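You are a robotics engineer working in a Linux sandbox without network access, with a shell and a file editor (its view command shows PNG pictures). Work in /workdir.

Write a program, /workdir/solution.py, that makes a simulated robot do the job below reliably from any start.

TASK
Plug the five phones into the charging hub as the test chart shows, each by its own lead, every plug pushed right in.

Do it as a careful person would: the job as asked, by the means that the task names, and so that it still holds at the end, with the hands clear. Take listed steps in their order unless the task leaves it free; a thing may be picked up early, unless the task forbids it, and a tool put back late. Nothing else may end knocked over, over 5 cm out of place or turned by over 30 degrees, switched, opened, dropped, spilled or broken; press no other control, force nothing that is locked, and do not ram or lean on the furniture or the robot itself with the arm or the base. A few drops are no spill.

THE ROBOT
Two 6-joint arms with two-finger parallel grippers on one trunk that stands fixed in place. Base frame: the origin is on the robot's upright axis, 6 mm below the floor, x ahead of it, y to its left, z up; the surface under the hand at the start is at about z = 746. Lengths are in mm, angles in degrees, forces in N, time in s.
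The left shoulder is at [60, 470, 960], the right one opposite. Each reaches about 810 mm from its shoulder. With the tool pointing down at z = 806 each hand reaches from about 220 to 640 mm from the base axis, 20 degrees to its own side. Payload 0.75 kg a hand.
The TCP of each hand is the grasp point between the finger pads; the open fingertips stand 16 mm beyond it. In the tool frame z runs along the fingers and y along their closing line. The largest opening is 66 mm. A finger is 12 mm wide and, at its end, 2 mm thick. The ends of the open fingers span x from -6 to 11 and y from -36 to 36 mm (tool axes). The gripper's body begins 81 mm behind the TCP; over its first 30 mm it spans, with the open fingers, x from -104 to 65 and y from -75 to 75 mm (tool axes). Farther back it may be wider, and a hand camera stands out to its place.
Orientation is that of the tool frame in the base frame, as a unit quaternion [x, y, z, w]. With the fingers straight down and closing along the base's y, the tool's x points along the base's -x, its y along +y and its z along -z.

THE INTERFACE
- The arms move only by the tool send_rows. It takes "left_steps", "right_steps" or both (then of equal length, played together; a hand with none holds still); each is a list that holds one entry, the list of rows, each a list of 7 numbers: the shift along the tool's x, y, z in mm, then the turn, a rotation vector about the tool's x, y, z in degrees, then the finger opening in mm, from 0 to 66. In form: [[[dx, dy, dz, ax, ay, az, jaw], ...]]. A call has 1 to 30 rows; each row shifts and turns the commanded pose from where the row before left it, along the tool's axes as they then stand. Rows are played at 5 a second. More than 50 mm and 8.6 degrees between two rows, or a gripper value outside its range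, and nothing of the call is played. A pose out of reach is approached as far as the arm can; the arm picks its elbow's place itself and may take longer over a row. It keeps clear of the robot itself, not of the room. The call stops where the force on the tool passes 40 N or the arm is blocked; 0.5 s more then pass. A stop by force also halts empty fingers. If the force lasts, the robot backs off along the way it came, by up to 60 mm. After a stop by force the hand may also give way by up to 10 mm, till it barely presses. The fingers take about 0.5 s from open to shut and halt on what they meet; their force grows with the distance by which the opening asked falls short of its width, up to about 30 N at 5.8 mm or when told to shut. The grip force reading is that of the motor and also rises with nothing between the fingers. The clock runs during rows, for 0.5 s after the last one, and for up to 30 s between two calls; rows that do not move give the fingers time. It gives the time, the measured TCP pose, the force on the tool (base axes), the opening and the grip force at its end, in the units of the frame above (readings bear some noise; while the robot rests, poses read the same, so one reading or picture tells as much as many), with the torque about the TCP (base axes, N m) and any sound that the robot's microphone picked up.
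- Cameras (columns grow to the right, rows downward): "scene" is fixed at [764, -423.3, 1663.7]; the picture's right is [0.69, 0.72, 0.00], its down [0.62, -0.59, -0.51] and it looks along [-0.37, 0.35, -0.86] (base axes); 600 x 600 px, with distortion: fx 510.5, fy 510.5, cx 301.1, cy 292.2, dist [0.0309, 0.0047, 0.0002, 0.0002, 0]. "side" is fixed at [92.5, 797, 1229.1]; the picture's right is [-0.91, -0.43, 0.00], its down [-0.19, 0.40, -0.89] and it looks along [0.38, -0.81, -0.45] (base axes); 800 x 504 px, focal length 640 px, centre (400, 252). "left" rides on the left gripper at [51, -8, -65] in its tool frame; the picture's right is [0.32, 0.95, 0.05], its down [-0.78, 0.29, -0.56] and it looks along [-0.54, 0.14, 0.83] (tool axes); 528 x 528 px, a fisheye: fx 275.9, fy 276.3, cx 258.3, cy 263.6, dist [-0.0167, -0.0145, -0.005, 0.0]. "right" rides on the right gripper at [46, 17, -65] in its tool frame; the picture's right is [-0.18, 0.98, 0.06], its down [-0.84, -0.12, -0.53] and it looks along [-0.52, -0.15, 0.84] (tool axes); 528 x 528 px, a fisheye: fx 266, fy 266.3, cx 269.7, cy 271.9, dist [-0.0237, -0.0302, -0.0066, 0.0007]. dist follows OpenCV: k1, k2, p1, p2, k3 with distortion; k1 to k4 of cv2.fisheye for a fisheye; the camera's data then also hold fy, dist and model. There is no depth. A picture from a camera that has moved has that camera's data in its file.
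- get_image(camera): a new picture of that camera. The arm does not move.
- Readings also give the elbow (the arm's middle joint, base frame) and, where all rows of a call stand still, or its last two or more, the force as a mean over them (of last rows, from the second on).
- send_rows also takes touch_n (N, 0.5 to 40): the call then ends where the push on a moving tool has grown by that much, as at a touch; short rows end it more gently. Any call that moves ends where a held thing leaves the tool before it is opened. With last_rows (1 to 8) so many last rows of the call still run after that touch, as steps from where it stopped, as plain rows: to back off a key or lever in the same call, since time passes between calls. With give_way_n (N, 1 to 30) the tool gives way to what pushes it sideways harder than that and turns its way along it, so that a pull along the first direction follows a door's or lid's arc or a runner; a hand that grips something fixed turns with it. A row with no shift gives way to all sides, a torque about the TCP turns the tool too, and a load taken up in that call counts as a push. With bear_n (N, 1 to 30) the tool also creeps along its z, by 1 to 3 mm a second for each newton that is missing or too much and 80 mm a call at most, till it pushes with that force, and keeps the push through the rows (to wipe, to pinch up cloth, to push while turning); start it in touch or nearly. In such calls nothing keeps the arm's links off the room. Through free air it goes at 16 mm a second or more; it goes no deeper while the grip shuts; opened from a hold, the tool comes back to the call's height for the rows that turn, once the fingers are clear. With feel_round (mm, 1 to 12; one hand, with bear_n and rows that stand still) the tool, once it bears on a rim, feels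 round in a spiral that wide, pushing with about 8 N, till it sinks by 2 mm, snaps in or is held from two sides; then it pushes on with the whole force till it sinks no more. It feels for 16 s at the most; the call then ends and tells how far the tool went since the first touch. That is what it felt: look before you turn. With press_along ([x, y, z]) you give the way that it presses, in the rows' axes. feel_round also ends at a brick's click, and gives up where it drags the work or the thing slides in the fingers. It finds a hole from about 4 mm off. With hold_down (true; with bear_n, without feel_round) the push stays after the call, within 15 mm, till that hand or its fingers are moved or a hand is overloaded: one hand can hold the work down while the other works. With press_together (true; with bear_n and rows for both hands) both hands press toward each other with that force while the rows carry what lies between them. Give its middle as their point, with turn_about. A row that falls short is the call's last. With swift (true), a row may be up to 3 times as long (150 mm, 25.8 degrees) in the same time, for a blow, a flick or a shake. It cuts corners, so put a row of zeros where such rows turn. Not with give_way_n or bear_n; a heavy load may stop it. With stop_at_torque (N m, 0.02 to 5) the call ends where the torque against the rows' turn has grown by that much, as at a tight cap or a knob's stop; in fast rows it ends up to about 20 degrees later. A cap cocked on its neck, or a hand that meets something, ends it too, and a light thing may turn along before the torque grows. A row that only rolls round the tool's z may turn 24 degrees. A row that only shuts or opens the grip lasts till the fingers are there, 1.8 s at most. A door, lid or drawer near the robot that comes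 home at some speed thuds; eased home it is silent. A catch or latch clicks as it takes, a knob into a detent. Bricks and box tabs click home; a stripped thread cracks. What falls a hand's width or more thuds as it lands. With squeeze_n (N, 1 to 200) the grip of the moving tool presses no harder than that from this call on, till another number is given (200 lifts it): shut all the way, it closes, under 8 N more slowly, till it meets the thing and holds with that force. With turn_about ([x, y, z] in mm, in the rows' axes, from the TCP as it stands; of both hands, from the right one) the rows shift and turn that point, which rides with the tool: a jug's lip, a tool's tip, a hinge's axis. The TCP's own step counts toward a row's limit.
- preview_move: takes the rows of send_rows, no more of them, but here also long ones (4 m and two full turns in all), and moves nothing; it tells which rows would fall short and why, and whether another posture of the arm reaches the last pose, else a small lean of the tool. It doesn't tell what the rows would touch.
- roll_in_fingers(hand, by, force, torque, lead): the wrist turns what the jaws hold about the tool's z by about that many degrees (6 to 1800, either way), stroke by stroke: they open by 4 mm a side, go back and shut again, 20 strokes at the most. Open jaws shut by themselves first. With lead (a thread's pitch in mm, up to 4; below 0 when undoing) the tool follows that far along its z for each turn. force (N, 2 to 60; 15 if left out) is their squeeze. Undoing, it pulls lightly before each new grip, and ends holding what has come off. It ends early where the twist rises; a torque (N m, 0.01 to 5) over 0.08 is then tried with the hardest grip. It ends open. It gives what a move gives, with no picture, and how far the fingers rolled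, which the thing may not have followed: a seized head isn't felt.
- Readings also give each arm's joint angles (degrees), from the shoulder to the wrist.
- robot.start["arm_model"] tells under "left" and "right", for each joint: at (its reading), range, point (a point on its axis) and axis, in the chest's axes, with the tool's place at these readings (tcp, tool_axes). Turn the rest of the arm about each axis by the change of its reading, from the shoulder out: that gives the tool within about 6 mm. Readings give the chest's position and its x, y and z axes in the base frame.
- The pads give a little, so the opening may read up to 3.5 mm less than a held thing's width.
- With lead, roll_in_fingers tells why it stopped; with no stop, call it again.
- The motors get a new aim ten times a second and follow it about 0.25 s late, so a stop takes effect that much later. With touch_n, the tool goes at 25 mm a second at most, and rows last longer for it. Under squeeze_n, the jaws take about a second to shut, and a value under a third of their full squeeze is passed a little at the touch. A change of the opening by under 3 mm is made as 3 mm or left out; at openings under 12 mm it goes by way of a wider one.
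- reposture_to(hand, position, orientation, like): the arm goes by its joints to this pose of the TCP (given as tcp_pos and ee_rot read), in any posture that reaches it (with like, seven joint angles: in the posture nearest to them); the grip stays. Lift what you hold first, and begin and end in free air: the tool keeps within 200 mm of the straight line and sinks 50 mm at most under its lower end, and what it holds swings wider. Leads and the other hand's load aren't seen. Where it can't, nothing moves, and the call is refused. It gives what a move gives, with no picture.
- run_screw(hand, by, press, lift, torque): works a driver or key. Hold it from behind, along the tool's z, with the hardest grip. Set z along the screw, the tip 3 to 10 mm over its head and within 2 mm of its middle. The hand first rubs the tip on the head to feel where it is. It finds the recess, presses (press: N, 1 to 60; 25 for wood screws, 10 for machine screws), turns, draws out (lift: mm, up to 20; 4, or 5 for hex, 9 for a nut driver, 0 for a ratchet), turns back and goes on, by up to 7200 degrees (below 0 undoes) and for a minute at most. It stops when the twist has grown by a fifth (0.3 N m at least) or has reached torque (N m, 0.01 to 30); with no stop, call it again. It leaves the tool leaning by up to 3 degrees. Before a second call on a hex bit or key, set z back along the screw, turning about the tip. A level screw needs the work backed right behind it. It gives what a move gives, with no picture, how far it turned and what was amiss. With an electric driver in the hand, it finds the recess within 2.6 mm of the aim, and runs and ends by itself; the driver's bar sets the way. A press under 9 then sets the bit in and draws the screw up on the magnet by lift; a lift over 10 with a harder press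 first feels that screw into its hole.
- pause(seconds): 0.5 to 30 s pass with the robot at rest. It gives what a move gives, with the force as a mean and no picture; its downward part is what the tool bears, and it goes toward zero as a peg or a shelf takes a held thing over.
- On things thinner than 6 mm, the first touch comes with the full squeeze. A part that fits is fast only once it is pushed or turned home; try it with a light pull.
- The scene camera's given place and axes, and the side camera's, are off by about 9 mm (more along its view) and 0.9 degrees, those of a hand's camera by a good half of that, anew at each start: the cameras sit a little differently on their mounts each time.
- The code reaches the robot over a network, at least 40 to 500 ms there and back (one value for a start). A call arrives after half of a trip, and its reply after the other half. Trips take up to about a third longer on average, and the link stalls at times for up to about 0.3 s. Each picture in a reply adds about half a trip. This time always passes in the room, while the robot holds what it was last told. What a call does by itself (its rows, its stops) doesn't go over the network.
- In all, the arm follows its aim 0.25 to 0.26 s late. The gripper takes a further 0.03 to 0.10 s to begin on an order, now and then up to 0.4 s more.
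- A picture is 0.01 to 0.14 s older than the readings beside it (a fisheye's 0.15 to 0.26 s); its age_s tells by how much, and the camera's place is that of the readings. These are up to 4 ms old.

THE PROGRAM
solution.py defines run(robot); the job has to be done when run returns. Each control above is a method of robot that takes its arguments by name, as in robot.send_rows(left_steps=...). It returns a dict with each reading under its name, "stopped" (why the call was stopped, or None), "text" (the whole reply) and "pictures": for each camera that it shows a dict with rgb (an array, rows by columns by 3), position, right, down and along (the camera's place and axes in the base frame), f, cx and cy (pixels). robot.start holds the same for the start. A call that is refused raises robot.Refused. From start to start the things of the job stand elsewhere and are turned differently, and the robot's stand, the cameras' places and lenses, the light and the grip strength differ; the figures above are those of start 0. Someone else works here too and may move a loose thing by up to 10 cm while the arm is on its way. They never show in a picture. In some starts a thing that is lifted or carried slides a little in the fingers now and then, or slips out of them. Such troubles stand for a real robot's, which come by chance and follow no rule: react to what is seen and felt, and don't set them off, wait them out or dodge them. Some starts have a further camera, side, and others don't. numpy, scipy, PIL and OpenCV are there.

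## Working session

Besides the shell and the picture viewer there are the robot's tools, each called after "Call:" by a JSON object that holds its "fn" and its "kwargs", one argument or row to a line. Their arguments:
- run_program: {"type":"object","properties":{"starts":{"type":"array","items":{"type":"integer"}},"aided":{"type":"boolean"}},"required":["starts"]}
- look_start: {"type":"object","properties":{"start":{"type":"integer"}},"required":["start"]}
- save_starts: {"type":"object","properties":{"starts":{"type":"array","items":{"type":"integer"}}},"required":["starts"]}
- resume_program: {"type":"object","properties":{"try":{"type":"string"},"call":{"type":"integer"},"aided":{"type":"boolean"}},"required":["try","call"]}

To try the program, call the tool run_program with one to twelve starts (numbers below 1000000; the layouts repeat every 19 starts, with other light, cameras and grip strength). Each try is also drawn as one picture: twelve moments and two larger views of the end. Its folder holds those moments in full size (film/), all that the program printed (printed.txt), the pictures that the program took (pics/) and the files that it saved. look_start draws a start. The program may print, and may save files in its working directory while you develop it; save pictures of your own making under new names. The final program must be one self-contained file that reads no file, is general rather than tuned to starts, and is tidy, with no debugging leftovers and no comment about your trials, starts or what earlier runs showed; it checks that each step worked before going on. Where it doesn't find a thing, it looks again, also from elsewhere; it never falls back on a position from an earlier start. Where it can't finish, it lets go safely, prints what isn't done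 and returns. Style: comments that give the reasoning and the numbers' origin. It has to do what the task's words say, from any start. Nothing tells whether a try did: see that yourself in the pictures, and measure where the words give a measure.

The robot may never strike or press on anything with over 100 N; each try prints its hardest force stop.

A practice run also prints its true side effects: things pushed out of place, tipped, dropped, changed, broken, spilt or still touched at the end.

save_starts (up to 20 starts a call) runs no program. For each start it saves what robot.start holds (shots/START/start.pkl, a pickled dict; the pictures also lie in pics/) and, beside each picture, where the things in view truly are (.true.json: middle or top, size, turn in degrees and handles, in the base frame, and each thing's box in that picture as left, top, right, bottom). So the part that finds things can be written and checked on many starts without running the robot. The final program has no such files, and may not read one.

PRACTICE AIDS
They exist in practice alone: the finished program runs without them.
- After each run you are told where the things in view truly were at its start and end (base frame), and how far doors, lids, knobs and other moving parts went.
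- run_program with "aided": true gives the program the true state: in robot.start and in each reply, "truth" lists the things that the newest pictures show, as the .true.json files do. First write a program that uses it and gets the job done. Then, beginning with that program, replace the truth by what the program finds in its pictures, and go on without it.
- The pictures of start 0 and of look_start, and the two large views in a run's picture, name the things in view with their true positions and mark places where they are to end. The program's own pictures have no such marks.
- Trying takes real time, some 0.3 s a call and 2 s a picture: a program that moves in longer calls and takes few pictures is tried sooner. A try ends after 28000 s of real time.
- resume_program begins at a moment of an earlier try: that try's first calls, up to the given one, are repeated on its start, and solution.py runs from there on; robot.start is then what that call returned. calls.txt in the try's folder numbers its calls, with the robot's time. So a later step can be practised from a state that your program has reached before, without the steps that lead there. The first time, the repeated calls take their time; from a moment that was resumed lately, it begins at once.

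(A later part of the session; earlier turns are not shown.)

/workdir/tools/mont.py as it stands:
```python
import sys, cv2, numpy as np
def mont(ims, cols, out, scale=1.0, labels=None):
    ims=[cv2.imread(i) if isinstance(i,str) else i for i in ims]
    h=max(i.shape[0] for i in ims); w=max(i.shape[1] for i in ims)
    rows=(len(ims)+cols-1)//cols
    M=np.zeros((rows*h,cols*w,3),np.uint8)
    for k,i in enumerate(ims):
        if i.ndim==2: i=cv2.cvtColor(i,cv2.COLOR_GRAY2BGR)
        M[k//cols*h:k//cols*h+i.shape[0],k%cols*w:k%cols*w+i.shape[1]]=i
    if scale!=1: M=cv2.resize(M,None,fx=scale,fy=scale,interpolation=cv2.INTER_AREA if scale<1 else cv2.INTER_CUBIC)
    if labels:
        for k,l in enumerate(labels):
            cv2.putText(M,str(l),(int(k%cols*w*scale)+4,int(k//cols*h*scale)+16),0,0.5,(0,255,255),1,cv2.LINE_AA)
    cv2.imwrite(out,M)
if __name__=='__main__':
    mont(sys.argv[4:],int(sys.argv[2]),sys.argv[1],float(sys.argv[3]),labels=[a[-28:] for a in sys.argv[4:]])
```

```bash
cd /workdir && cat src/40_chart.py src/50_plugs.py
```

```text
# ---------------------------------------------------------------- the chart

# The colours in use, as shares of white in a picture.
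LEAD_COLOURS = {"red": (0.85, 0.25, 0.23), "white": (0.95, 0.95, 0.95), "blue": (0.25, 0.42, 0.8),
                "yellow": (0.98, 0.85, 0.22), "grey": (0.6, 0.62, 0.65)}
PHONE_COLOURS = {"black": (0.2, 0.2, 0.22), "pink": (0.95, 0.55, 0.72), "purple": (0.5, 0.3, 0.72),
                 "green": (0.22, 0.65, 0.32), "orange": (0.98, 0.52, 0.15)}


def name_colours(seen, palette):
    """A different name for each of five colours, or None if they do not look like the palette's.

    Only the pattern of the five counts, so brightness, colour cast and blur drop out.
    """
    def pattern(colours):
        colours = colours - 0.6 * colours.mean(1, keepdims=True)        # shading alters brightness most
        colours = colours - colours.mean(0)
        return colours / (np.linalg.norm(colours) + 1e-9)

    likeness = pattern(np.array(seen)) @ pattern(np.array(list(palette.values()))).T
    rows, order = linear_sum_assignment(-likeness)
    return [list(palette)[k] for k in order] if likeness[rows, order].sum() > 0.85 else None


def read_phone_colours(station):
    """From the phones' ends on both sides of their ports."""
    seen = []
    for port in station.phones:
        spots = port.centre + np.outer([-18, -15, -12, 12, 15, 18], port.axes[:, 1])
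        seen.append(np.median([view.sample(view.rgb, spots[None])[0] for view in port.sightings], (0, 1)))
    return name_colours(seen, PHONE_COLOURS)


def read_chart(view, chart):
    """(lead colour, phone colour) for ports 1 to 5, and where the middle icon is; None if not all is in view.

    The lines are 36 mm apart; in each, a bar of the lead's colour ends at a dark icon with a rim of the
    phone's colour.
    """
    points = chart.grid(300, 150, 1.0)
    rgb = view.sample(view.rgb.astype(np.float32), points)
    free = cv2.erode(view.sample(view.unblocked(1), points), np.ones((29, 61)), anchor=(42, 14), borderValue=0)
    paper = blur(cv2.dilate(blur(rgb, 2.0), np.ones((41, 41))), 8.0) + 1
    rgb = rgb / paper
    solid = cv2.morphologyEx(rgb.min(-1), cv2.MORPH_CLOSE, np.ones((17, 9)))        # lettering and bars vanish
    solid = cv2.GaussianBlur(solid, (0, 0), sigmaX=5, sigmaY=9)
    darker = np.minimum(np.roll(solid, 20, 1), np.roll(solid, -20, 1)) - solid
    icons = row_of_five(darker * free, 0.15, (28, 46), axis=0, slack=8)
    if icons is None:
        return None
    leads = name_colours([rgb[i + 5:i + 10, j - 38:j - 16].mean((0, 1)) for i, j in icons], LEAD_COLOURS)
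    phones = name_colours([rgb[i - 13:i + 1, j - 10:j + 11].mean((0, 1)) for i, j in icons], PHONE_COLOURS)
    if not (leads and phones):
        return None
    return list(zip(leads, phones)), points[tuple(icons[2])]


def locate_chart(first, second, icon, guess):
    """The card's true plane: the one on which two pictures of it agree. `icon` is as read from the second."""
    greys = [blur(view.rgb[..., 1].astype(np.float32), 1.5) for view in (first, second)]
    marks = [(grey - blur(grey, 4.0)) * view.unblocked(10) for grey, view in zip(greys, (first, second))]

    def likeness(chart):
        a, b = (view.sample(mark, chart.grid(130, 90, 3.0)) for mark, view in zip(marks, (first, second)))
        return (a * b).sum() / (np.linalg.norm(a * (b != 0)) * np.linalg.norm(b * (a != 0)) + 1e-9)

    return max((Chart(icon + farther * unit(icon - second.eye), guess.yaw + turned)
                for farther in range(-60, 61, 4) for turned in np.radians(range(-16, 17, 2))), key=likeness)


# ---------------------------------------------------------------- plugs

# Length, width, height and edge radius of a plug's body, metal nose and strain relief, measured in pictures
# where its sockets stood PLUG_PITCH apart. A plug is made to the scale of its sockets.
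PLUG_PARTS = {"wide": np.array([[26.7, 16.35, 8.6, 1.1], [9.2, 12.4, 4.5, 0.3], [8.2, 5.7, 5.7, 2.85]]),
              "slim": np.array([[23.9, 12.3, 6.7, 1.1], [6.8, 8.6, 2.6, 0.5], [8.2, 5.7, 5.7, 2.85]])}
PLUG_PITCH = {"wide": 55.7, "slim": 84.5}
CABLE = 3.5
# White and grey differ only in brightness, so pictures are first sorted by hue alone.
HUES = {"red": "red", "blue": "blue", "yellow": "yellow", "white": "white", "grey": "white"}


class Shape:
    """A kind of plug. Its frame lies in the middle of the body, x toward the nose."""

    def __init__(self, ports):
        self.kind = ports[0].kind
        pitch = np.linalg.norm(ports[0].centre - ports[-1].centre) / 4
        body, nose, relief = PLUG_PARTS[self.kind] * pitch / PLUG_PITCH[self.kind]
        self.length, self.width, self.height = body[:3]
        self.nose = nose[0]
        self.tip = np.array([body[0] / 2 + nose[0], 0, 0])
        self.parts = [(np.array([x, 0, 0]), part[:3], part[3]) for x, part in
                      ((0, body), ((body[0] + nose[0]) / 2, nose), (-(body[0] + relief[0]) / 2, relief))]

    def corners(self):
        """Of body, relief, the first 14 mm of cable (too stiff to bend much), nose, and as much room ahead of it."""
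        body, nose, relief = (middle + CORNERS * (size - 0.4 * radius * np.array([0, 1, 1]))
                              for middle, size, radius in self.parts)
        cable = [relief[:, 0].min() - 7, 0, 0] + CORNERS * [14, CABLE, CABLE]
        return np.array([body, relief, cable, nose, self.tip + [5, 0, 0] + CORNERS * [10, CABLE, CABLE]])

    def edges(self, eye):
        """Runs of three points, about 4 mm long, on the edges that face the eye; and the part each is on."""
        runs, owners = [], []
        for part, (middle, size, radius) in enumerate(self.parts):
            half = size / 2 - radius
            for k, *signs in itertools.product(range(3), (-1, 1), (-1, 1)):
                others = [axis for axis in range(3) if axis != k]
                facing = (eye - middle)[others] * signs - half[others]
                if facing.max() > 0 and half[k] > 1:
                    count = max(1, round(half[k] / 2))
                    # A rounded edge shows as a line along its middle, or where the sight line grazes it.
                    outward = unit(np.ones(2) if facing.min() > 0 else np.abs(facing[::-1]))
                    points = np.empty((3 * count, 3))
                    points[:, k] = np.linspace(-half[k], half[k], 3 * count + 2)[1:-1]
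                    points[:, others] = (half[others] + radius * outward) * signs
                    runs.extend((points + middle).reshape(-1, 3, 3))
                    owners += [part] * count
        return np.array(runs), np.array(owners)


def hue_maps(rgb, lens):
    """For wood and for each hue of lead, how surely each pixel has it."""
    def tint(colour):
        return ((colour + 3) / (colour.sum(-1, keepdims=True) + 9)).astype(np.float32)

    colours = {hue: lens.white * LEAD_COLOURS[hue] for hue in HUES.values()} | {"wood": lens.wood}
    seen = tint(rgb)
    likeness = np.array([np.exp(-np.linalg.norm(seen - tint(colour), axis=-1) / 0.015) for colour in colours.values()])
    lit = rgb.max(-1) > 0.25 * lens.wood.max()
    maps = dict(zip(colours, likeness / (likeness.sum(0) + np.float32(1e-30)) * lit))
    # Blurred together, blue and wood look white.
    halo = maps["white"] * cv2.dilate(maps["blue"], np.ones((5, 5)))
    maps["white"] -= halo
    maps["blue"] += halo / 2
    return maps


class Sighting:
    """Something plug-like on the bench, as one picture shows it."""

    def __init__(self, hue, shape, centre, yaw, fit, shade, distance):
        self.hue, self.shape, self.centre, self.yaw = hue, shape, centre, yaw
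        self.fit, self.shade, self.distance = fit, shade, distance


class Plan:
    """One picture laid out on the bench at a millimetre a cell, sorted by hue."""

    HALF = 42       # half the side of a plug's stencil

    def __init__(self, view, centre, reach, solids):
        self.view = view
        reach += self.HALF + 5
        self.points = plane_grid(centre, -np.eye(3)[1], np.eye(3)[0], reach, reach, 1.0)
        pixels = view.project(self.points).astype(np.float32)
        self.rgb = cv2.remap(blur(view.rgb.astype(np.float32), 0.7), pixels, None, cv2.INTER_LINEAR)
        line = view.eye - self.points
        free = cv2.remap(view.unblocked(1), pixels, None, cv2.INTER_NEAREST) * (np.linalg.norm(line, axis=-1) < 2.6 * line[..., 2])
        for corners in solids:
            cv2.fillConvexPoly(free, cv2.convexHull(self.cells(corners).astype(np.int32)), 0)
        self.maps = {hue: share * free for hue, share in hue_maps(self.rgb, view.lens).items()}
        self.known = sum(self.maps.values())

    def cells(self, points):
        """(column, row) at which points appear."""
        eye, first = self.view.eye, self.points[0, 0]
        spots = eye + (points - eye) * (eye[2] - first[2]) / np.maximum(eye[2] - points[..., 2:], 2.0)
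        return (first - spots)[..., 1::-1]

    def stencils(self, shape, spot, yaw):
        """Where a plug lying there shows its colour, where its nose, and the fringe round it."""
        canvas, layers = np.zeros((4 * (2 * self.HALF + 1),) * 2, np.uint8), []
        for outline in 4 * (self.cells(spot + shape.corners() @ heading(yaw).T) - self.cells(spot) + self.HALF) + 2:
            cv2.fillConvexPoly(canvas, cv2.convexHull(outline.astype(np.int32)), 255)
            layers.append(canvas.copy())
        colour, whole, ahead = (cv2.resize(layer, None, fx=0.25, fy=0.25, interpolation=cv2.INTER_AREA) / np.float32(255)
                                for layer in layers[2:])
        return colour, whole - colour, cv2.dilate(ahead, cv2.getStructuringElement(cv2.MORPH_ELLIPSE, (11, 11))) - whole

    def overlap(self, hue, shape, row, column, yaw):
        """Best overlap (shared over joint area) of such a plug with the picture within 5 mm of a cell, and where."""
        edge = self.HALF + 5
        near = np.s_[row - edge:row + edge + 1, column - edge:column + edge + 1]
        own = self.maps[hue][near]
        colour, nose, fringe = self.stencils(shape, self.points[row, column], yaw)
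        # What is hidden may be more of the same thing, so it counts half against the plug's ending there.
        hit, tipped, spilt = (cv2.matchTemplate(image, stencil, cv2.TM_CCORR) for image, stencil in (
            (own, colour), (self.maps["white"][near], nose),
            (own + (1 - self.known[near]) / 2, fringe if hue == "white" else fringe + nose)))
        best = peak((hit + tipped / 2) / (colour.sum() + nose.sum() / 2 + spilt))
        if best is None:
            return 0.0, yaw, self.points[row, column]
        return best[1], yaw, self.points[row, column] - np.r_[best[0] - 5, 0]

    def shade(self, centre):
        """Brightness of a plug over that of the wood round it, which lies in the same light."""
        column, row = self.cells(centre + 3.5 * UP).round().astype(int)
        near = np.s_[row - 22:row + 23, column - 22:column + 23]
        wood = self.rgb[near][self.maps["wood"][near] > 0.5]
        own = np.median(self.rgb[row - 3:row + 4, column - 3:column + 4, 1]) + 1
        return own / (np.percentile(wood[:, 1], 60) if len(wood) > 100 else self.view.lens.wood[1])

    def sightings(self, shapes, hues):
        """Plugs in this picture: spots of a lead's hue, thicker than its cable, that a plug's outline fits."""
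        found, edge = [], self.HALF + 5
        for hue in hues:
            thick = blur(self.maps[hue], 4.0) - 0.5 * blur(self.maps[hue], 14.0)
            thick = blur(thick * (thick > 0.42), 5.0)
            spots = (thick == cv2.dilate(thick, np.ones((13, 13)))) & (thick > 0.12)
            spots &= cv2.blur(self.maps["wood"], (51, 51)) > 0.25
            for row, column in np.argwhere(spots[edge:-edge, edge:-edge]) + edge:
                results = []
                for shape, way in itertools.product(shapes, (0, np.pi)):
                    best = (0.0, results[0][1] + way, None) if results else (0.0, 0.0, None)
                    for steps in ([-16, -8, 0, 8, 16] if results else np.arange(0, 360, 15), [-4, 4], [-2, 2], [-1, 1]):
                        tried = [self.overlap(hue, shape, row, column, best[1] + step) for step in np.radians(steps)]
                        best = max(*tried, best, key=lambda result: result[0])
                    results.append((*best, shape))
                fit, yaw, centre, shape = max(results, key=lambda result: result[0])
                if fit > 0.5:
                    found.append(Sighting(hue, shape, centre, wrap(yaw), fit, self.shade(centre),
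                                          np.linalg.norm(centre - self.view.eye)))
        return found


def hidden(points, eye, corners):
    """Which points the convex solid with these corners hides from the eye."""
    planes = ConvexHull(corners).equations
    outside, slope = planes[:, :3] @ eye + planes[:, 3], (points - eye) @ planes[:, :3].T + 1e-12
    crossing = -outside / slope
    return np.where(slope < 0, crossing, 0).max(-1) < np.minimum(np.where(slope > 0, crossing, 1).min(-1), 1)


class Hold:
    """A plug between an arm's fingers: its middle and axes in the tool frame."""

    # How far it may sit from where it was meant to: along, across, up (mm); roll, pitch, yaw. The pads fix
    # three of these; in their own plane it can slide and pivot.
    PLAY = np.r_[1.5, 0.5, 0.8, np.radians([2.0, 2.5, 1.5])]

    def __init__(self, arm, shape, centre, axes):
        self.arm, self.shape, self.centre, self.axes = arm, shape, centre, axes

    @property
    def tip(self):
        return self.centre + self.axes @ self.shape.tip

    def tool_pose(self, centre, axes):
        """Where the tool has to be for the plug to have this pose."""
        R = axes @ self.axes.T
        return centre - R @ self.centre, R

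    def at_port(self, port, tip):
        """The tool's pose with the plug in line with a port and its tip at this place of the port's frame."""
        return self.tool_pose(port.centre + port.axes @ (tip - self.shape.tip), port.axes)

    def changed(self, change):
        return Hold(self.arm, self.shape, self.centre + self.axes @ change[:3], self.axes @ turn(change[3:]))

    def agreement(self, view, hue, sigma):
        """A function that rates small changes of this pose: contrast across the edges, and an even top of the right hue."""
        eye, eye_axes = view.chain.mount()
        shape, own_eye = self.shape, (eye - self.centre) @ self.axes

        def behind_fingers(points):
            return np.any([hidden(self.centre + points @ self.axes.T, eye, (FINGER + [0, view.width / 2, 0]) * [1, sense, 1])
                           for sense in (1, -1)], 0)

        def pixels(points, changes):
            points = changes[:, None, :3] + points @ Rotation.from_rotvec(-changes[:, 3:]).as_matrix()
            return view.lens.project((points - own_eye) @ (self.axes.T @ eye_axes)).astype(np.float32)

        runs, owners = shape.edges(own_eye)
        covered = behind_fingers(runs)
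        for part, corners in zip((0, 2, -1), shape.corners()):
            covered |= hidden(runs, own_eye, corners) & (owners != part)[:, None]
        runs = runs[covered.sum(1) < 2].reshape(-1, 3)
        top = plane_grid(UP * shape.height / 2, *np.eye(3)[:2], shape.length / 2 - 4, shape.width / 2 - 3, 1.5).reshape(-1, 3)
        top = top[~behind_fingers(top)]
        if len(runs) < 18 or len(top) < 10:
            return lambda changes: np.full(len(changes), -10.0)
        rgb = blur(view.rgb.astype(np.float32), sigma)
        slopes = [cv2.Scharr(rgb, -1, *axis, scale=1 / 32) for axis in ((1, 0), (0, 1))]
        flaws = 0.5 * np.sqrt(np.linalg.norm(slopes, axis=(0, 3))) + 3 * (1 - blur(hue, sigma))

        def rate(changes):
            on_edges = pixels(runs, changes)
            gx, gy = (cv2.remap(slope, on_edges, None, cv2.INTER_CUBIC).reshape(len(changes), -1, 3, 3).mean(2) for slope in slopes)
            along = on_edges[:, 2::3] - on_edges[:, ::3]
            length = np.linalg.norm(along, axis=-1) + 1e-6
            contrast = np.linalg.norm(gx * along[..., 1:] - gy * along[..., :1], axis=-1) / length
            # The square root lets faint edges count beside strong ones.
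            return (np.average(np.sqrt(contrast), axis=1, weights=length)
                    - cv2.remap(flaws, pixels(top, changes), None, cv2.INTER_LINEAR, borderValue=5).mean(1))

        return rate

    def measured(self, view, hue):
        """The hold that the picture shows, and how clear its edges are.

        Random poses are tried and drawn in round the best of them (the cross-entropy method), first on a blurred
        picture, and starting from several pitches in case the plug has pivoted.
        """
        chance, results = np.random.default_rng(0), []
        rgb = blur(view.rgb.astype(np.float32), 0.7)
        hue = hue_maps(rgb, view.lens)[hue] * np.clip(5 * rgb.max(-1) / np.float32(view.lens.white.max()) - 1, 0, 1)
        for pitch, width in ((0, 0.7), (0, 2.0), (-0.25, 2.0), (0.25, 2.0)):
            total = np.array([0, 0, 0, 0, pitch, 0.0])
            for sigma, spread in ((1.2 * width, [width, 0.7, width, 0.7, width, 0.7]), (0.7, 0.5)):
                rate = self.changed(total).agreement(view, hue, sigma)
                mean, covariance = np.zeros(6), np.diag((self.PLAY * spread) ** 2)
                for _ in range(10):
                    changes = chance.multivariate_normal(mean, covariance, 200)
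                    score = rate(changes) - 0.02 * np.log1p(((total + changes) / self.PLAY) ** 2).sum(1)
                    best = changes[np.argsort(-score)[:30]]
                    mean, covariance = best.mean(0), 0.75 * np.cov(best.T) + 0.25 * covariance
                total = total + mean
            results.append((score.max(), total))
        clarity, total = max(results, key=lambda result: result[0])
        print('fit', [round(float(r[0]), 2) for r in results], total[:3], np.degrees(total[3:]))  #DBG
        return self.changed(total), clarity
```

```bash
cd /workdir && cat src/60_looking.py
```

```text
# ---------------------------------------------------------------- moving about and looking

# The hand's outermost parts in the tool frame, from the task's figures: fingertips, rails, brackets, camera.
HAND = np.array([[x, sense * y, z] for sense in (1, -1) for x, y, z in
                 [(-104, 25, -81), (65, 35, -81), (30, 75, -81), (-30, 75, -81), (55, 25, -62)]], float)

# Calibration postures of the left hand (x, y, height over the bench, yaw, lean, roll); the right one mirrors
# them. They turn every joint widely, yet stay high above the near half of the bench, where nothing tall stands.
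SURVEY = [(340, 200, 240, 0, 0, 0), (360, 300, 230, 0, -10, 0), (380, 430, 210, -20, -10, -10),
          (480, 470, 190, -40, 0, 0), (520, 480, 180, -10, 12, 10), (500, 370, 170, 20, 15, 0),
          (470, 310, 170, 45, -5, -10), (420, 330, 150, 30, -20, 10), (400, 400, 120, 0, -25, -15),
          (370, 260, 130, -30, -10, 15), (360, 150, 150, -50, 0, 0), (370, 60, 170, -20, -10, 0),
          (380, 20, 200, 0, 10, 0), (440, 130, 200, 0, 10, 0)]


class Workshop:
    """Both arms and what is known of the place. Only one hand is out at a time; the other waits aloft."""

    def __init__(self, robot):
        self.arms = [Arm(robot, "left"), Arm(robot, "right")]
        self.bench = Bench(self.arms)
        self.station = None

    def clearance(self, p, R, jaw):
        """Least distance of the fingers from the station, and of the rest of the hand from station and bench."""
        finger = FINGER[:8] + [0, jaw / 2, 0]
        finger = np.concatenate([finger[:4] + share * (finger[4:] - finger[:4]) for share in (0, 0.33, 0.67, 1)])
        fingers, body = p + np.r_[finger, finger * [1, -1, 1]] @ R.T, p + HAND @ R.T
        return min(self.station.clearance(np.r_[fingers, body]), body[:, 2].min() - self.bench.z - 8)

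    def park(self, arm):
        home = np.array([330, arm.sign * 430, self.bench.z + 290])
        if np.linalg.norm(arm.p - home) > 30:
            above = np.r_[arm.p[:2], max(arm.p[2], self.bench.z + 120)]
            arm.follow(arm.path([above, home - 10 * UP, home], tool_axes(0, 0), step=40))

    def travel(self, arm, p, R, height=0.0, by=(), step=30.0, jaw=None):
        """Rise, cross (by way of the points `by`) and descend, as low as keeps the hand clear of the station."""
        for other in self.arms:
            if other is not arm:
                self.park(other)
        if jaw is not None:
            arm.jaw = float(jaw)
        jaw = arm.jaw or arm.width
        wanted = min(12.0, self.clearance(p, R, jaw) - 4, self.clearance(arm.p, arm.R, jaw) - 4)
        for lift in (0, 25, 50, 80, 120):
            top = max(arm.p[2], p[2], self.bench.z + height) + lift
            path = arm.path([np.r_[point[:2], top] for point in (arm.p, *by, p)] + [p], R, step)
            if all(self.clearance(*arm.chain.true_pose(q), jaw) > wanted for q in path):
                return arm.follow(path)
        raise Trouble(f"the {arm.side} hand has no clear way to {np.round(p)}")

    def look_at(self, target, distance, slant, yaws, leans, arms=None):
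        """Picture of a point from the first pose within reach; None if there is none.

        The point is to lie `distance` from the camera and `slant` degrees ahead of the fingers' direction:
        at 30 it shows between the fingertips, below that in the free half of the picture.
        """
        nearest = sorted(arms or self.arms, key=lambda arm: np.linalg.norm(arm.chain.points[1] - target))
        for lean, yaw, arm in itertools.product(leans, yaws, nearest):
            eye, R = arm.chain.mount()[0], tool_axes(yaw, np.radians(lean))
            ray = unit(np.array([-np.sin(np.radians(slant)), -eye[1] / 130, np.cos(np.radians(slant))]))
            p = target - R @ (eye + distance * ray)
            if arm.chain.room(p, R) > 3 and self.clearance(p, R, JAW_OPEN) > 10 and p[2] > self.bench.z + 40:
                self.travel(arm, p, R, height=100)
                if arm.jaw < JAW_OPEN:
                    arm.grip(JAW_OPEN)
                return arm.look()
        return None

    def calibrate(self):
        for arm in self.arms:
            arm.regain()
            self.park(arm)
        for arm in self.arms:
            views = []
            for x, y, height, yaw, lean, roll in SURVEY:
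                arm.move([x, arm.sign * y, self.bench.z + height],
                         tool_axes(*np.radians([arm.sign * yaw, lean, arm.sign * roll])))
                views.append(arm.look())
            self.park(arm)
            self.bench.learn_wood(views)
            self.bench.learn_white(views)
            for view in views:
                self.bench.add(view)
        if not any(self.bench.calibrate() < 0.3 for _ in range(3)):
            raise Trouble("the hand cameras could not be calibrated on the bench")

    def find_station(self):
        """From the calibration views; failing that, from a further row of views along the bench."""
        views = list(self.bench.views)
        for y in (60, 180, 300, None):
            try:
                self.station = Station(views, self.bench.z)
                return
            except Trouble:
                if y is None:
                    raise
            for arm in self.arms:
                arm.move([430, arm.sign * y, self.bench.z + 240], tool_axes(0, 0))
                views.append(arm.look())
                self.park(arm)

    def add_views(self, views):
        """Tie further views into the calibration, which also gives each its own exact pose."""
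        views = [view for view in views if view]
        for view in views:
            self.bench.add(view)
        self.bench.link(views, 4)
        self.bench.adjust([2, 0.6, 0.3])
        return views

    def view_port(self, port, swing, distance=140, arms=None):
        yaws = port.yaw + np.radians(swing + np.array([0, 10, -10]))
        return self.look_at(port.centre, distance, 33, yaws, (15, 22, 30), arms)

    def map_ports(self):
        """Each hand looks at the three phones and three hub ports on its side; then at any still unsure."""
        station, views = self.station, []
        for arm, order in zip(self.arms, (1, -1)):
            for k, port in enumerate(station.phones[::order][:3] + station.hub[::order][2::-1]):
                views.append(self.view_port(port, -arm.sign * (20 if k % 2 == 0 else 0), arms=[arm]))
        views = self.add_views(views)
        for reach in ([12, 7], [4, 3]):
            for port in station.hub + station.phones:
                port.triangulate(views, reach)
            station.settle()
        for port in station.hub + station.phones:
            if len(port.sightings) < 3:
                self.remap_port(port, views)
        station.settle()
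        for arm in self.arms:
            self.bench.learn_white([view for view in self.bench.views if view.side == arm.side])

    def remap_port(self, port, views=()):
        views = list(views)
        for swing, distance in ((18, 140), (-18, 140), (0, 130), (30, 160), (-30, 160)):
            views += self.add_views([self.view_port(port, swing, distance)])
            if port.triangulate(views, [6, 4]):
                return
        raise Trouble(f"{port.name} was not found")

    def read_wiring(self):
        """(lead colour, hub port, phone port) for each line of the chart, once two pictures of it agree."""
        station, readings = self.station, {}
        phones = read_phone_colours(station)
        if phones is None:
            raise Trouble("the phones' colours could not be told apart")
        for y in (0, -75, 60, -35, -125, 110, -175, 160):
            view = self.look_at(station.at(290, y, 170), 380, 55, station.yaw + np.radians([0, 10, -10, 20, -20]), (25, 30))
            reading = view and read_chart(view, station.chart)
            if reading:
                readings[view], icon = reading
                for earlier, lines in readings.items():
                    if lines == readings[view] and np.linalg.norm(earlier.eye - view.eye) > 40:
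                        station.chart = locate_chart(earlier, view, icon, station.chart)
                        print('chart', station.local(station.chart.icon), np.degrees([station.chart.yaw, station.yaw]), station.origin)  #DBG
                        return [(lead, port, station.phones[phones.index(phone)])
                                for (lead, phone), port in zip(lines, station.hub)]
        raise Trouble("the chart could not be read")
```

```bash
cd /workdir && cat src/70_job.py
```

```text
# ---------------------------------------------------------------- the job

LYING = 4.0         # height of a lying plug's middle
STANDOFF = 22.0     # a plug is lined up this far in front of its port
# Where to try next after meeting the rim (across, up). A nose goes in from up to about 1 mm off.
RETRIES = [(0, 0), (0, 0), (0, 1.2), (0, -1.2), (1.4, 0), (-1.4, 0), (1.3, 1.8), (-1.3, -1.8), (-1.3, 1.8), (1.3, -1.8)]


class Plug:
    """One end of a lead and the port it belongs in."""

    def __init__(self, colour, shape, port):
        self.colour, self.hue, self.shape, self.port = colour, HUES[colour], shape, port
        self.name = f"the {shape.kind} {colour} plug"
        self.mate = self.centre = self.shade = None
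        self.yaw, self.seated, self.failures = 0.0, False, 0

    def seated_centre(self):
        return self.port.centre - self.port.axes[:, 0] * self.shape.length / 2


def strongest(sightings, count):
    """The places where most pictures agree on a plug: the best sighting of each and its median shade."""
    places = []
    while sightings and len(places) < count:
        groups = [[other for other in sightings if np.linalg.norm(other.centre - one.centre) < 10] for one in sightings]
        group = max(groups, key=lambda group: sum((one.fit - 0.5) ** 3 for one in group))
        best = max(group, key=lambda one: one.fit)
        if best.fit > 0.62:
            places.append((best, np.median([one.shade for one in group])))
        sightings = [one for one in sightings if one not in group]
    return places


class Job(Workshop):
    def __init__(self, robot):
        super().__init__(robot)
        self.plugs, self.shapes = [], []
        self.hold = None

    # -------- finding plugs

    def on_bench(self, point):
        return np.r_[point[:2], self.bench.z + LYING]

    def plan(self, view, centre, reach):
        seated = [plug.seated_centre() + (CORNERS * [50, 24, 14]) @ plug.port.axes.T for plug in self.plugs if plug.seated]
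        return Plan(view, self.on_bench(centre), reach, self.station.solids() + seated)

    def look_down(self, target, yaw, distance=165):
        """From as steeply above as can be, and along `yaw` if possible, so that a plug hides nothing beside it."""
        for farther, leans in ((0, (-10, 0)), (50, (-10, 0)), (0, (10, 20)), (50, (10, 20, 30, 40))):
            radial = [np.arctan2(*(target - arm.chain.points[1])[1::-1]) for arm in self.arms]
            view = self.look_at(target, distance + farther, 15, [yaw, yaw / 2, 0.0] + sorted(radial, key=abs), leans)
            if view:
                return view
        return None

    def sweep(self, first):
        """Pictures that between them cover the bench round the station, the nearest to `first` first."""
        spots = [self.station.at(x, side * y, LYING) for side in (1, -1) for x, y in
                 ((-110, 60), (-90, 200), (10, 210), (-50, 350), (80, 300), (190, 300), (60, 440), (200, 440), (120, 560))]
        for spot in sorted(spots, key=lambda spot: np.linalg.norm(spot - first)):
            view = abs(spot[1]) < 560 and self.look_down(spot, 0.0, 230)
            if view:
                yield self.plan(view, spot, 170)

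    def take_stock(self):
        """Find all ten plugs while they lie free. Of two colourless ones the brighter is the white one."""
        plans = (self.plan(view, view.eye + 200 * view.axes[:, 2], 220) for view in self.bench.views[:2 * len(SURVEY)])
        sightings = [one for plan in plans for one in plan.sightings(self.shapes, set(HUES.values()))]
        further = self.sweep(self.station.at(200, 0, 0))
        white = np.mean([arm.lens.white[1] / arm.lens.wood[1] for arm in self.arms])
        for plug in self.plugs:
            plug.shade = 1.1 * white * LEAD_COLOURS[plug.colour][1]
        while True:
            # Half hidden, a wide plug can pass for a slim one.
            wide = [one for one in sightings if one.shape.kind == "wide"]
            sound = [one for one in sightings if one in wide or not any(
                other.fit > one.fit and np.linalg.norm(other.centre - one.centre) < 9 for other in wide)]
            for hue, shape in itertools.product(set(HUES.values()), self.shapes):
                alike = [plug for plug in self.plugs if plug.hue == hue and plug.shape is shape]
                places = strongest([one for one in sound if one.hue == hue and one.shape is shape], len(alike))
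                unlike = np.log(np.outer([shade for _, shade in places], [1 / plug.shade for plug in alike])) ** 2
                for k, j in zip(*linear_sum_assignment(unlike)):
                    alike[j].centre, alike[j].yaw, alike[j].shade = places[k][0].centre, places[k][0].yaw, places[k][1]
            plan = None if all(plug.centre is not None for plug in self.plugs) else next(further, None)
            if plan is None:
                return
            sightings += plan.sightings(self.shapes, set(HUES.values()))

    def spot(self, plug, plan):
        """Note where this picture shows the plug; False if it does not."""
        def doubt(other, one):
            moved = 250.0 if other.centre is None else min(np.linalg.norm(one.centre - other.centre), 250.0)
            return (np.log(one.shade / other.shade) / 0.15) ** 2 + (moved / 100) ** 2

        alike = [other for other in self.plugs if other.hue == plug.hue and other.shape is plug.shape and not other.seated]
        print('spot', plug.name, [(o.shape.kind, round(o.fit, 2), round(float(o.shade / plug.shade), 2), o.centre[:2].round(1), round(np.degrees(o.yaw))) for o in plan.sightings(self.shapes, [plug.hue])])  #DBG
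        found = [one for one in plan.sightings(self.shapes, [plug.hue]) if one.shape is plug.shape and one.fit > 0.55
                 and 0.55 < one.shade / plug.shade < 2.2 and min(alike, key=lambda other: doubt(other, one)) is plug]
        if found:
            best = max(found, key=lambda one: one.fit - 0.01 * doubt(plug, one))
            plug.centre, plug.yaw = best.centre, best.yaw
        return bool(found)

    def find(self, plug):
        """A fresh picture from right above the plug, wherever it lies now."""
        further = self.sweep(plug.port.centre if plug.centre is None else plug.centre)
        while True:
            for turned in (0.0, 0.6, -0.6) if plug.centre is not None else ():
                target = plug.centre
                view = self.look_down(target, plug.yaw + turned)
                plan = view and self.plan(view, target, 130)
                if not (plan and self.spot(plug, plan)):
                    break
                if np.linalg.norm(plug.centre - target) < 30:
                    return plan
            if not any(self.spot(plug, plan) for plan in further):
                raise Trouble(f"{plug.name} was not found")

    # -------- planning

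    def grasp(self, arm, shape, centre, yaw, lean, twist=0, roll=0):
        """Tool pose that takes a lying plug by its sides with the fingertips on the bench, and the hold it gives.

        Angles in degrees. Closing, the fingers turn the plug through a small `twist` or `roll`.
        """
        R = tool_axes(yaw + np.radians(twist), np.radians(lean), np.radians(roll))
        tips = (FINGER[:4] + [0, shape.width / 2 + 3, 0])
        tips = np.r_[tips, tips * [1, -1, 1]] @ R.T
        p = np.r_[centre[:2] - tips.mean(0)[:2], centre[2] - LYING - tips[:, 2].min()]
        middle = (centre + (shape.height / 2 - LYING) * UP - p) @ R * [1, 0, 1]
        return p, R, Hold(arm, shape, middle, tool_axes(np.pi * (abs(twist) > 90), np.radians(lean)).T)

    def room_at_port(self, hold, port):
        """The arm's room for pushing the plug in as it is held; below 0 if that cannot be done."""
        poses = [hold.at_port(port, [x, 0, 0]) for x in (-STANDOFF, hold.shape.nose + 4)]
        fingertip = ((FINGER[:4] - hold.centre) @ hold.axes)[:, 0].max()
        lean = np.degrees(np.arctan2(hold.axes[2, 0], -hold.axes[0, 0]))
        if not 8 < lean < 48 or fingertip > hold.shape.length / 2 - 2 or self.clearance(*poses[0], 30) < 2:
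            return -90.0
        return min(hold.arm.chain.room(*pose) for pose in poses)

    def merit(self, p, R, hold, lean, twist, roll):
        """How good a grasp is; below 0 if the arm does not reach or the hand would touch the station."""
        gap = min(self.clearance(p + height * UP, R, hold.shape.width + 12) for height in (0, 30))
        room = -90.0 if gap < 2 else min(hold.arm.chain.room(p + height * UP, R) for height in (0, 40))
        skew = abs((twist + 90) % 180 - 90)
        return -1.0 if room < 1.5 else 50 + min(room, 8) + min(gap, 8) - 0.2 * abs(lean - 31) - 0.6 * (skew + abs(roll))

    def direct_grasp(self, plug, centre, yaw, twists=(0, 10, -10, 20, -20)):
        """The best grasp after which the same hand can push the plug in; None if there is none."""
        options = []
        for arm, lean in itertools.product(self.arms, (31, 25, 37, 19, 13)):
            room = self.room_at_port(self.grasp(arm, plug.shape, centre, yaw, lean)[2], plug.port)
            for twist in twists if room > 5 else ():
                grasp = self.grasp(arm, plug.shape, centre, yaw, lean, twist)
                merit = self.merit(*grasp, lean, twist, 0)
                if merit > 0:
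                    options.append((merit + min(room, 12), grasp))
        return max(options, key=lambda option: option[0], default=(0, None))[1]

    def resting_places(self, plug, hold):
        """Where this hand can lay the plug so that a direct grasp follows, the handiest first: (centre, yaw)."""
        bend = plug.centre - 200 * heading(plug.yaw)[:, 0]     # the cable will trail toward about here
        options = []
        for x, y, yaw in itertools.product(range(270, 600, 30), range(-450, 430, 30), np.radians(range(-75, 76, 25))):
            centre = self.on_bench([x, y])
            local = self.station.local(centre)
            in_front = abs(local[1]) < 170 and local[0] > -85      # seated plugs stand out 45 mm from the hub
            taut = plug.mate.seated and np.linalg.norm(centre - plug.mate.port.centre) > 330
            if not in_front and not taut and self.station.clearance(centre[None]) > 55:
                trail = np.arctan2(*(centre - bend)[1::-1])
                effort = (np.linalg.norm(centre - plug.centre) + 0.7 * np.linalg.norm(centre - plug.port.centre)
                          + 40 * abs(wrap(yaw - trail)) + 25 * yaw ** 2 + max(0, 310 - x))
                options.append((effort, centre, yaw))
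        takers = [(arm, lean) for arm in self.arms for lean in (31, 19)
                  if self.room_at_port(self.grasp(arm, plug.shape, plug.centre, 0.0, lean)[2], plug.port) > 5]
        for _, centre, yaw in sorted(options, key=lambda option: option[0]):
            p, R = hold.tool_pose(centre, heading(yaw))
            # The stiff cable may turn the plug once it is let go, so the next grasp needs some leeway.
            if self.clearance(p, R, 30) > 4 and hold.arm.chain.room(p, R) > 3 and any(
                    all(self.merit(*self.grasp(arm, plug.shape, centre, yaw + turned, lean), 31, 0, 0) > 63
                        for turned in (-0.35, 0.35)) for arm, lean in takers):
                yield centre, yaw

    def fetching_grasp(self, plug):
        """Any grasp that brings the plug to a resting place, and some such places."""
        options = []
        for arm, lean, twist, flip, roll in itertools.product(
                self.arms, (45, 40, 30, 20, 10, 0, -10, -20, -30), (0, 13, -13, 26, -26), (0, 180), (0, 12, -12, 24, -24)):
            grasp = self.grasp(arm, plug.shape, plug.centre, plug.yaw, lean, twist + flip, roll)
            options.append((self.merit(*grasp, lean, twist, roll) - flip / 60, grasp))
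        for merit, grasp in sorted(options, key=lambda option: -option[0])[:8]:
            places = list(itertools.islice(self.resting_places(plug, grasp[2]), 40)) if merit > 0 else None
            if places:
                return grasp, places
        raise Trouble(f"{plug.name} lies out of reach")

    def freest(self, places):
        """Look at the places and choose an early one with bare wood under and beside the plug."""
        target = np.mean([centre for centre, _ in places[:10]], 0)
        view = self.look_down(target, places[0][1], 210)
        if view is None:
            return places[0]
        wood = hue_maps(blur(view.rgb.astype(np.float32), 0.7), view.lens)["wood"] * view.unblocked()
        bare = [view.sample(wood, plane_grid(centre, *heading(yaw).T[:2], 30, 24, 1.0)).mean() for centre, yaw in places]
        return places[np.argmax(np.array(bare) - 0.001 * np.arange(len(places)))]

    # -------- handling

    @staticmethod
    def finger_gaps(plug, plan):
        """How far to the plug's left and right a fingertip may come down without enclosing a neighbour."""
        axes, gaps = heading(plug.yaw), []
        for side in (1, -1):
            points = plane_grid(plug.centre + side * (plug.shape.width / 2 + 9) * axes[:, 1], side * axes[:, 1], axes[:, 0], 6, 7, 1.0)
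            bare = cv2.remap(plan.maps["wood"] + 1 - plan.known, plan.cells(points).astype(np.float32), None, cv2.INTER_LINEAR)
            free = 3 + np.r_[bare.mean(0)[1:] < 0.75, True].argmax()
            gaps.append(np.clip(free / 2 - 1, 3.0, 6.0))
        return gaps

    def pick(self, plug, grasp, plan):
        p, R, hold = grasp
        arm, shape = hold.arm, plug.shape
        left, right = self.finger_gaps(plug, plan)
        p = p + heading(plug.yaw)[:, 1] * (left - right) / 2
        opening = shape.width + left + right + 18 * abs(R[:, 1] @ heading(plug.yaw)[:, 0])
        self.travel(arm, p + 35 * UP, R, jaw=opening)
        below = self.plan(arm.look(), plug.centre, 0)
        middle = np.s_[Plan.HALF:-Plan.HALF, Plan.HALF:-Plan.HALF]
        print('pick', arm.side, 'gaps', left, right, 'hue', below.maps[plug.hue][middle].mean(), below.known[middle].mean(), 'q', np.degrees(arm.q).round())  #DBG
        if below.known[middle].mean() - below.maps[plug.hue][middle].mean() > 0.55:
            raise Trouble(f"{plug.name} has been moved")
        aim = p.copy()
        for _ in range(3):
            arm.move(aim + 12 * UP, R, step=8)
            miss = (arm.p - p) * [1, 1, 0]
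            print('   above', (arm.p - p) @ heading(plug.yaw))  #DBG
            if np.linalg.norm(miss) < 0.3 * min(left, right):
                break
            aim -= 0.6 * miss
            arm.move(aim + 30 * UP, R, step=10)
        for _ in range(3):
            aim[2] -= 0.8
            arm.move(aim, R, step=4)
            print('   down', (arm.p - p) @ heading(plug.yaw), arm.force)  #DBG
            if arm.p[2] < p[2] + 0.6:
                break
        arm.grip(0, rows=6)
        print('   shut', (arm.p - p) @ heading(plug.yaw), arm.width, shape.width)  #DBG
        if not -2.6 < arm.width - shape.width < 0.7:        # the pads give by about 1 mm
            arm.grip(opening)
            raise Trouble(f"{plug.name} was not gripped cleanly")
        hold.centre += (p - arm.p) @ R * [1, 0, 1]
        self.hold = hold
        arm.move(p + 35 * UP, R, step=12)

    def carry(self, p, R, height):
        """Round the front of the rack and the hub, so that the trailing cable is not laid over them."""
        arm, station = self.hold.arm, self.station
        (_, hub), (_, rack) = station.boxes()
        here, there = station.local(arm.p), station.local(p)
        posts = [(x, side * y) for side in (1, -1) for x, y in ((5, rack[1] + 30), (-70, hub[1] + 10))]
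        by = [station.at(x, y, 0) for x, y in sorted(posts, key=lambda post: post[1] * np.sign(there[1] - here[1]))
              if min(here[1], there[1]) < y < max(here[1], there[1])
              and x < here[0] + (there[0] - here[0]) * (y - here[1]) / (there[1] - here[1])]
        self.travel(arm, p, R, height, by, step=22)
        if arm.width < self.hold.shape.width - 4:
            raise Trouble("the plug slipped out of the fingers")

    def let_go(self):
        arm, self.hold = self.hold.arm, None
        arm.relax()
        arm.grip(max(arm.width + 11, 24), rows=4)
        arm.move(arm.p + 35 * UP, arm.R, step=12)

    def put_down(self, plug, centre, yaw):
        p, R = self.hold.tool_pose(centre + UP, heading(yaw))
        self.carry(p + 25 * UP, R, 70)
        self.hold.arm.move(p, R, step=8)
        plug.centre, plug.yaw = centre, yaw
        self.let_go()

    def tip_in(self, port):
        arm = self.hold.arm
        return (arm.p + arm.R @ self.hold.tip - port.centre) @ port.axes

    def line_up(self, port, across):
        """Bring the tip just short of the port. The joints stick, so a miss is mended by a fresh run-up."""
        hold, aim = self.hold, np.array(across, float)
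        for _ in range(4):
            hold.arm.move(*hold.at_port(port, [-13, *aim]), step=5)
            hold.arm.move(*hold.at_port(port, [-2, *aim]), step=2.5)
            miss = self.tip_in(port)[1:] - across
            print('   lined', self.tip_in(port))  #DBG
            if np.abs(miss).max() < 0.55:
                return
            aim -= 0.5 * miss

    def push(self, port, across):
        """Push ever harder along the port's axis; True once the plug has snapped home.

        Side forces keep the tip on its line while it is outside. Once the nose is in (it enters 2 to 3 mm freely),
        the socket guides it, and the side forces felt are cancelled instead, so that it does not jam.
        """
        hold, arm, home = self.hold, self.hold.arm, self.hold.shape.nose
        idle, side, snapped = arm.force @ port.axes, np.zeros(2), False
        for force in (2, 4, 6, 8, 10, 12, 14, 16, 18, 20, 23, 26, 29, 32):
            before = self.tip_in(port)
            inside = before[0] > 1.7
            if inside:
                across = before[1:]
                side = np.clip(0.7 * side + 0.3 * (arm.force @ port.axes - idle)[1:], -4, 4)
            elif force > 12:
                return False
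            else:
                side = np.clip(side + 1.5 * (across - before[1:]), -4, 4)
            arm.press(*hold.at_port(port, [before[0], *across]), hold.tip, port.axes @ [force, *side], port.axes[:, 0])
            depth = self.tip_in(port)[0]
            print('   push', force, self.tip_in(port), side, arm.force @ port.axes - idle, np.degrees(turn_vector(arm.R @ hold.axes @ port.axes.T)), arm.width)  #DBG
            if snapped and depth - before[0] < 0.5:
                return depth > home - 2.5
            snapped = snapped or "snap" in arm.reply["text"]
            if not snapped and depth > home + 3:       # the plug is sliding or tipping in the fingers
                return False
        return snapped

    def insert(self, plug):
        port, arm = plug.port, self.hold.arm
        self.carry(*self.hold.at_port(port, [-STANDOFF, 0, 0]), port.centre[2] - self.bench.z + 50)
        for across in RETRIES:
            self.hold, clarity = self.hold.measured(arm.look(), plug.hue)
            if arm.width < plug.shape.width - 4 or self.room_at_port(self.hold, port) < 1.5:
                raise Trouble(f"{plug.name} has shifted in the fingers")
            self.line_up(port, across)
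            if self.push(port, across):
                plug.seated = True
                return self.let_go()
            arm.relax()
            arm.move(*self.hold.at_port(port, [-STANDOFF, *self.tip_in(port)[1:]]), step=4)
        raise Trouble(f"{plug.name} does not go into {port.name}")

    def connect(self, plug):
        """Pick the plug up and push it in; if no hand can do both, first lay it where one can."""
        for _ in range(4):
            plan = self.find(plug)
            grasp = self.direct_grasp(plug, plug.centre, plug.yaw)
            if grasp:
                self.pick(plug, grasp, plan)
                return self.insert(plug)
            grasp, places = self.fetching_grasp(plug)
            place = self.freest(places)
            print('fetch', plug.name, place[0], np.degrees(place[1]), 'tool z', grasp[1][:, 2] @ heading(plug.yaw))  #DBG
            self.pick(plug, grasp, plan)
            self.put_down(plug, *place)
        raise Trouble(f"{plug.name} does not stay where it can be taken")

    def recover(self, plug):
        """After a mishap: lay down what is still held, and lift the hands."""
        if self.hold:
            arm = self.hold.arm
            plug.centre = self.on_bench(arm.p + arm.R @ self.hold.centre)
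            plug.yaw = np.arctan2(*(arm.R @ self.hold.axes)[1::-1, 0])
            try:
                place = next(self.resting_places(plug, self.hold), None) if arm.width > 2 else None
                if place:
                    self.put_down(plug, *place)
            finally:
                if self.hold:
                    self.let_go()
        for arm in self.arms:
            if arm.p[2] < self.bench.z + 40:
                arm.move(arm.p + 35 * UP, arm.R, step=12)

    def prepare(self):
        self.calibrate()
        self.find_station()
        self.map_ports()
        self.shapes = [Shape(self.station.hub), Shape(self.station.phones)]
        for colour, *ports in self.read_wiring():
            wide, slim = (Plug(colour, shape, port) for shape, port in zip(self.shapes, ports))
            wide.mate, slim.mate = slim, wide
            self.plugs += [wide, slim]
        self.take_stock()
        for plug in self.plugs: print(plug.name, plug.port.name, plug.centre, round(np.degrees(plug.yaw)), plug.shade)  #DBG

    def order(self):
        """Hub ends first, as the phones' cables will hang over the hub; of them, first those that cross fewest ports.

        The phone ends follow in reverse, since the cable laid last lies on top.
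        """
        def ports_crossed(plug):
            place = self.station.hub.index(plug.port)
            return 5 if plug.centre is None else place if self.station.local(plug.centre)[1] > 0 else 4 - place

        wide = sorted(self.plugs[::2], key=ports_crossed)
        return wide + [plug.mate for plug in wide[::-1]]

    def work(self):
        order = self.order()
        for _ in range(3):
            for plug in order:
                for _ in range(2):
                    if not plug.seated:
                        snapshot(self); print('=====', plug.name)  #DBG
                        self.attempt(plug)

    def attempt(self, plug):
        for step in (self.connect, self.recover, self.recover):
            try:
                return step(plug)
            except Trouble as trouble:
                print(f"Trying again: {trouble}.")


def run(robot):
    job = Job(robot)
    try:
        job.prepare()
        job.work()
    except Trouble as trouble:
        print(f"Stopping: {trouble}.")
    for arm in job.arms:
        job.park(arm)
    left = [plug.name for plug in job.plugs if not plug.seated]
    if left or not job.plugs:
        print("Not plugged in: " + (", ".join(left) or "any lead") + ".")
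    else:
        print("All five phones are plugged in as the chart shows.")
```

```bash
cd /workdir && cat dev/harness.py dev/replay.py dev/t13.py dev/pics.py; ls runs | tail -20
```

```text
# ---- development harness
import pickle as _pk, sys as _sys, time as _time, types as _types, traceback as _tb, os as _os
np.set_printoptions(suppress=True, linewidth=200, precision=2)
_mod = _types.ModuleType('sol'); _sys.modules['sol'] = _mod
for _k, _v in list(globals().items()):
    if isinstance(_v, type) and _v.__module__ == __name__: _v.__module__ = 'sol'; setattr(_mod, _k, _v)
class _Rob:
    def __init__(s, r):
        s.r = r; s.start = r.start; s.Refused = r.Refused; s.f = open('log.pkl', 'wb'); _pk.dump(('start', {}, dict(r.start)), s.f); s.n = 0; s.t = 0; s.truth = {t['name']: t for t in r.start.get('truth') or []}
    def __getattr__(s, k):
        def call(**kw):
            s.n += 1
            try: o = getattr(s.r, k)(**kw)
            except s.Refused as e:
                print('REFUSED', k, e); _pk.dump((k, kw, str(e)), s.f); raise
            s.t = o.get('time_s', s.t)
            for t in o.get('truth') or []: s.truth[t['name']] = t
            ex = [l for l in o['text'].split('\n') if not l.startswith(('time_s', 'left_', 'right_', 'chest', 'left joints', 'right joints', 'head pan', 'taken'))]
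            if ex and k != 'preview_move': print('   ROBOT:', ex)
            o2 = dict(o); o2['pictures'] = {c: {a: b for a, b in p.items() if a != 'rgb'} for c, p in o['pictures'].items()}
            for c, p in o['pictures'].items(): o2['pictures'][c]['png'] = cv2.imencode('.png', p['rgb'], [cv2.IMWRITE_PNG_COMPRESSION, 1])[1]
            _pk.dump((k, kw, o2), s.f); s.f.flush()
            return o
        return call
ROB = None
def print(*a):
    import builtins; builtins.print(f'[{ROB.n} {ROB.t:.0f}s cpu{_time.process_time():.0f}]' if ROB else '', *a, flush=True)
class _P(_pk.Pickler):
    def persistent_id(s, o): return 'rob' if o is ROB else None
class _U(_pk.Unpickler):
    def persistent_load(s, i): return ROB
def snapshot(o):
    with open(f'snap_{ROB.n}.pkl', 'wb') as f: _P(f).dump(o)
    print('snapshot', ROB.n)
def restore(p): return _U(open(p, 'rb')).load()
_run = run
def run(robot):
    global ROB
    _sys.stdout = open('out.txt', 'w', buffering=1); ROB = _Rob(robot)
    try: _run(ROB)
    except BaseException: print(_tb.format_exc()); _sys.stderr.write('CRASH ' + _tb.format_exc()[-300:])
import os
os.environ['OMP_NUM_THREADS']=os.environ['OPENBLAS_NUM_THREADS']='1'
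import pickle,glob,sys,types,cv2,numpy as np
sys.path.insert(0,'/workdir/tools')
from mont import mont
np.set_printoptions(suppress=True,linewidth=200,precision=2)
def load_src(extra=()):
    m=types.ModuleType('sol');sys.modules['sol']=m
    for f in sorted(glob.glob('/workdir/src/*.py'))+list(extra): exec(compile(open(f).read(),f,'exec'),m.__dict__)
    return m
def load_log(run):
    L=[];f=open(f'/workdir/runs/{run}/log.pkl','rb')
    while True:
        try:L.append(pickle.load(f))
        except Exception:return L
def unpack(o):
    o=dict(o);o['pictures']={c:(dict(p,rgb=cv2.imdecode(p['png'],1)) if 'png' in p else p) for c,p in o['pictures'].items()};return o
class End(BaseException):pass
class Replay:
    class Refused(Exception):pass
    def __init__(s,run):s.L=load_log(run);s.start=s.L[0][2];s.n=0;s.truth={t['name']:t for t in s.start.get('truth') or []}
    def __getattr__(s,k):
        if k.startswith('__'):raise AttributeError(k)
        def call(**kw):
            s.n+=1
            if s.n>=len(s.L) or s.L[s.n][0]!=k:raise End(f'{s.n} {k}')
            if isinstance(s.L[s.n][2],str):raise s.Refused(s.L[s.n][2])
            for t in s.L[s.n][2].get('truth') or []:s.truth[t['name']]=t
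            return unpack(s.L[s.n][2])
        return call
def views_of(S,rob,arms,lo=0,hi=10**9):
    V=[]
    for n,(k,kw,o) in enumerate(rob.L[:hi+1]):
        if isinstance(o,str) or n==0:continue
        if 'left_tcp_pos' in o:last=o
        if k=='get_image' and kw['camera'] in('left','right') and n>=lo:
            a=arms[kw['camera']=='right'];a.take_reading(last);v=S.View(a,unpack(o)['pictures'][a.side]);v.n=n;v.truth=o.get('truth');V.append(v)
    return V
def save(o,p,rob):
    class P(pickle.Pickler):
        def persistent_id(s,x):return 'rob' if x is rob else None
    with open(p,'wb') as f:P(f).dump(o)
def restore(p,rob=None):
    class U(pickle.Unpickler):
        def persistent_load(s,i):return rob
    return U(open(p,'rb')).load()
def up(v):return cv2.rotate(v.rgb[:,:,::-1].copy(),cv2.ROTATE_180)
def world(S,run,k=-1):
    rob=Replay(run);f=sorted(glob.glob(f'/workdir/runs/{run}/snap_*.pkl'),key=lambda s:int(s.split('_')[-1][:-4]))[k]
    w=restore(f,rob);w.n=int(f.split('_')[-1][:-4])
    for a in w.arms:
        V=[v for v in w.bench.views if v.side==a.side];w.bench.learn_wood(V[:14]);w.bench.learn_white(V)
    if not hasattr(w.station,'chart'):w.station.chart=S.Chart(w.station.at(295,0,180),w.station.yaw)
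    return w,rob
def gam(im):return np.clip(255*(np.clip(im,0,255)[:,:,::-1]/255.)**0.75,0,255).astype(np.uint8)
def overlay(S,hold,v,sc=3,half=65):
    eye,ax=v.chain.mount();runs,own=hold.shape.edges((eye-hold.centre)@hold.axes)
    px=v.lens.project((hold.centre+runs@hold.axes.T-eye)@ax);c=v.lens.project((hold.centre-eye)@ax).round().astype(int)
    im=cv2.resize(gam(v.rgb[c[1]-half:c[1]+half,c[0]-half:c[0]+half]),None,fx=sc,fy=sc,interpolation=cv2.INTER_CUBIC)
    e=(eye-hold.centre)@hold.axes;hid=S.hidden(runs,e,hold.shape.corners()[0])&(own!=0)[:,None]
    for p in px[~hid]:cv2.circle(im,tuple((((p-c+half+.5)*sc-.5)*16).astype(int)),10,(0,255,0),-1,cv2.LINE_AA,4)
    return cv2.rotate(im,cv2.ROTATE_180)
from replay import *
import itertools
S=load_src()
for run in sys.argv[1:]:
    w,rob=world(S,run);st=w.station;V=views_of(S,rob,w.arms,w.n+1)[:3]
    R=[(v,r) for v in V for r in [S.read_chart(v,st.chart)] if r]
    for (a,_),(b,r) in itertools.combinations(R,2):
        c=S.locate_chart(a,b,r[1],st.chart);print(run,st.local(c.icon),np.degrees([c.yaw,st.yaw]),np.linalg.norm(a.eye-b.eye).round())
# usage: pics.py run cols scale [crop] [n ...]
from replay import *
run,cols,sc,crop=sys.argv[1],int(sys.argv[2]),float(sys.argv[3]),int(sys.argv[4]);ns=[int(a) for a in sys.argv[5:]]
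ims=[];lab=[]
for n,(k,kw,o) in enumerate(load_log(run)):
    if k=='get_image' and (not ns or n in ns):
        p=unpack(o)['pictures'][kw['camera']];im=p['rgb'][:,:,::-1].copy()
        if kw['camera'] in('left','right'):
            im=cv2.rotate(im,cv2.ROTATE_180);im=im[264-crop:264+crop,264-crop:264+crop]
        ims.append(np.clip(255*(im/255.)**0.75,0,255).astype(np.uint8));lab.append(n)
mont(ims,cols,'/workdir/v/a.png',sc,lab)
004_start0
004_start3
005_start0
005_start3
006_start0
007_start1
007_start7
008_start7
009_start7
010_start7
011_start7
012_start7
013_start7
014_start7
015_start7
016_start7
017_start7
018_start4
018_start6
018_start8
```

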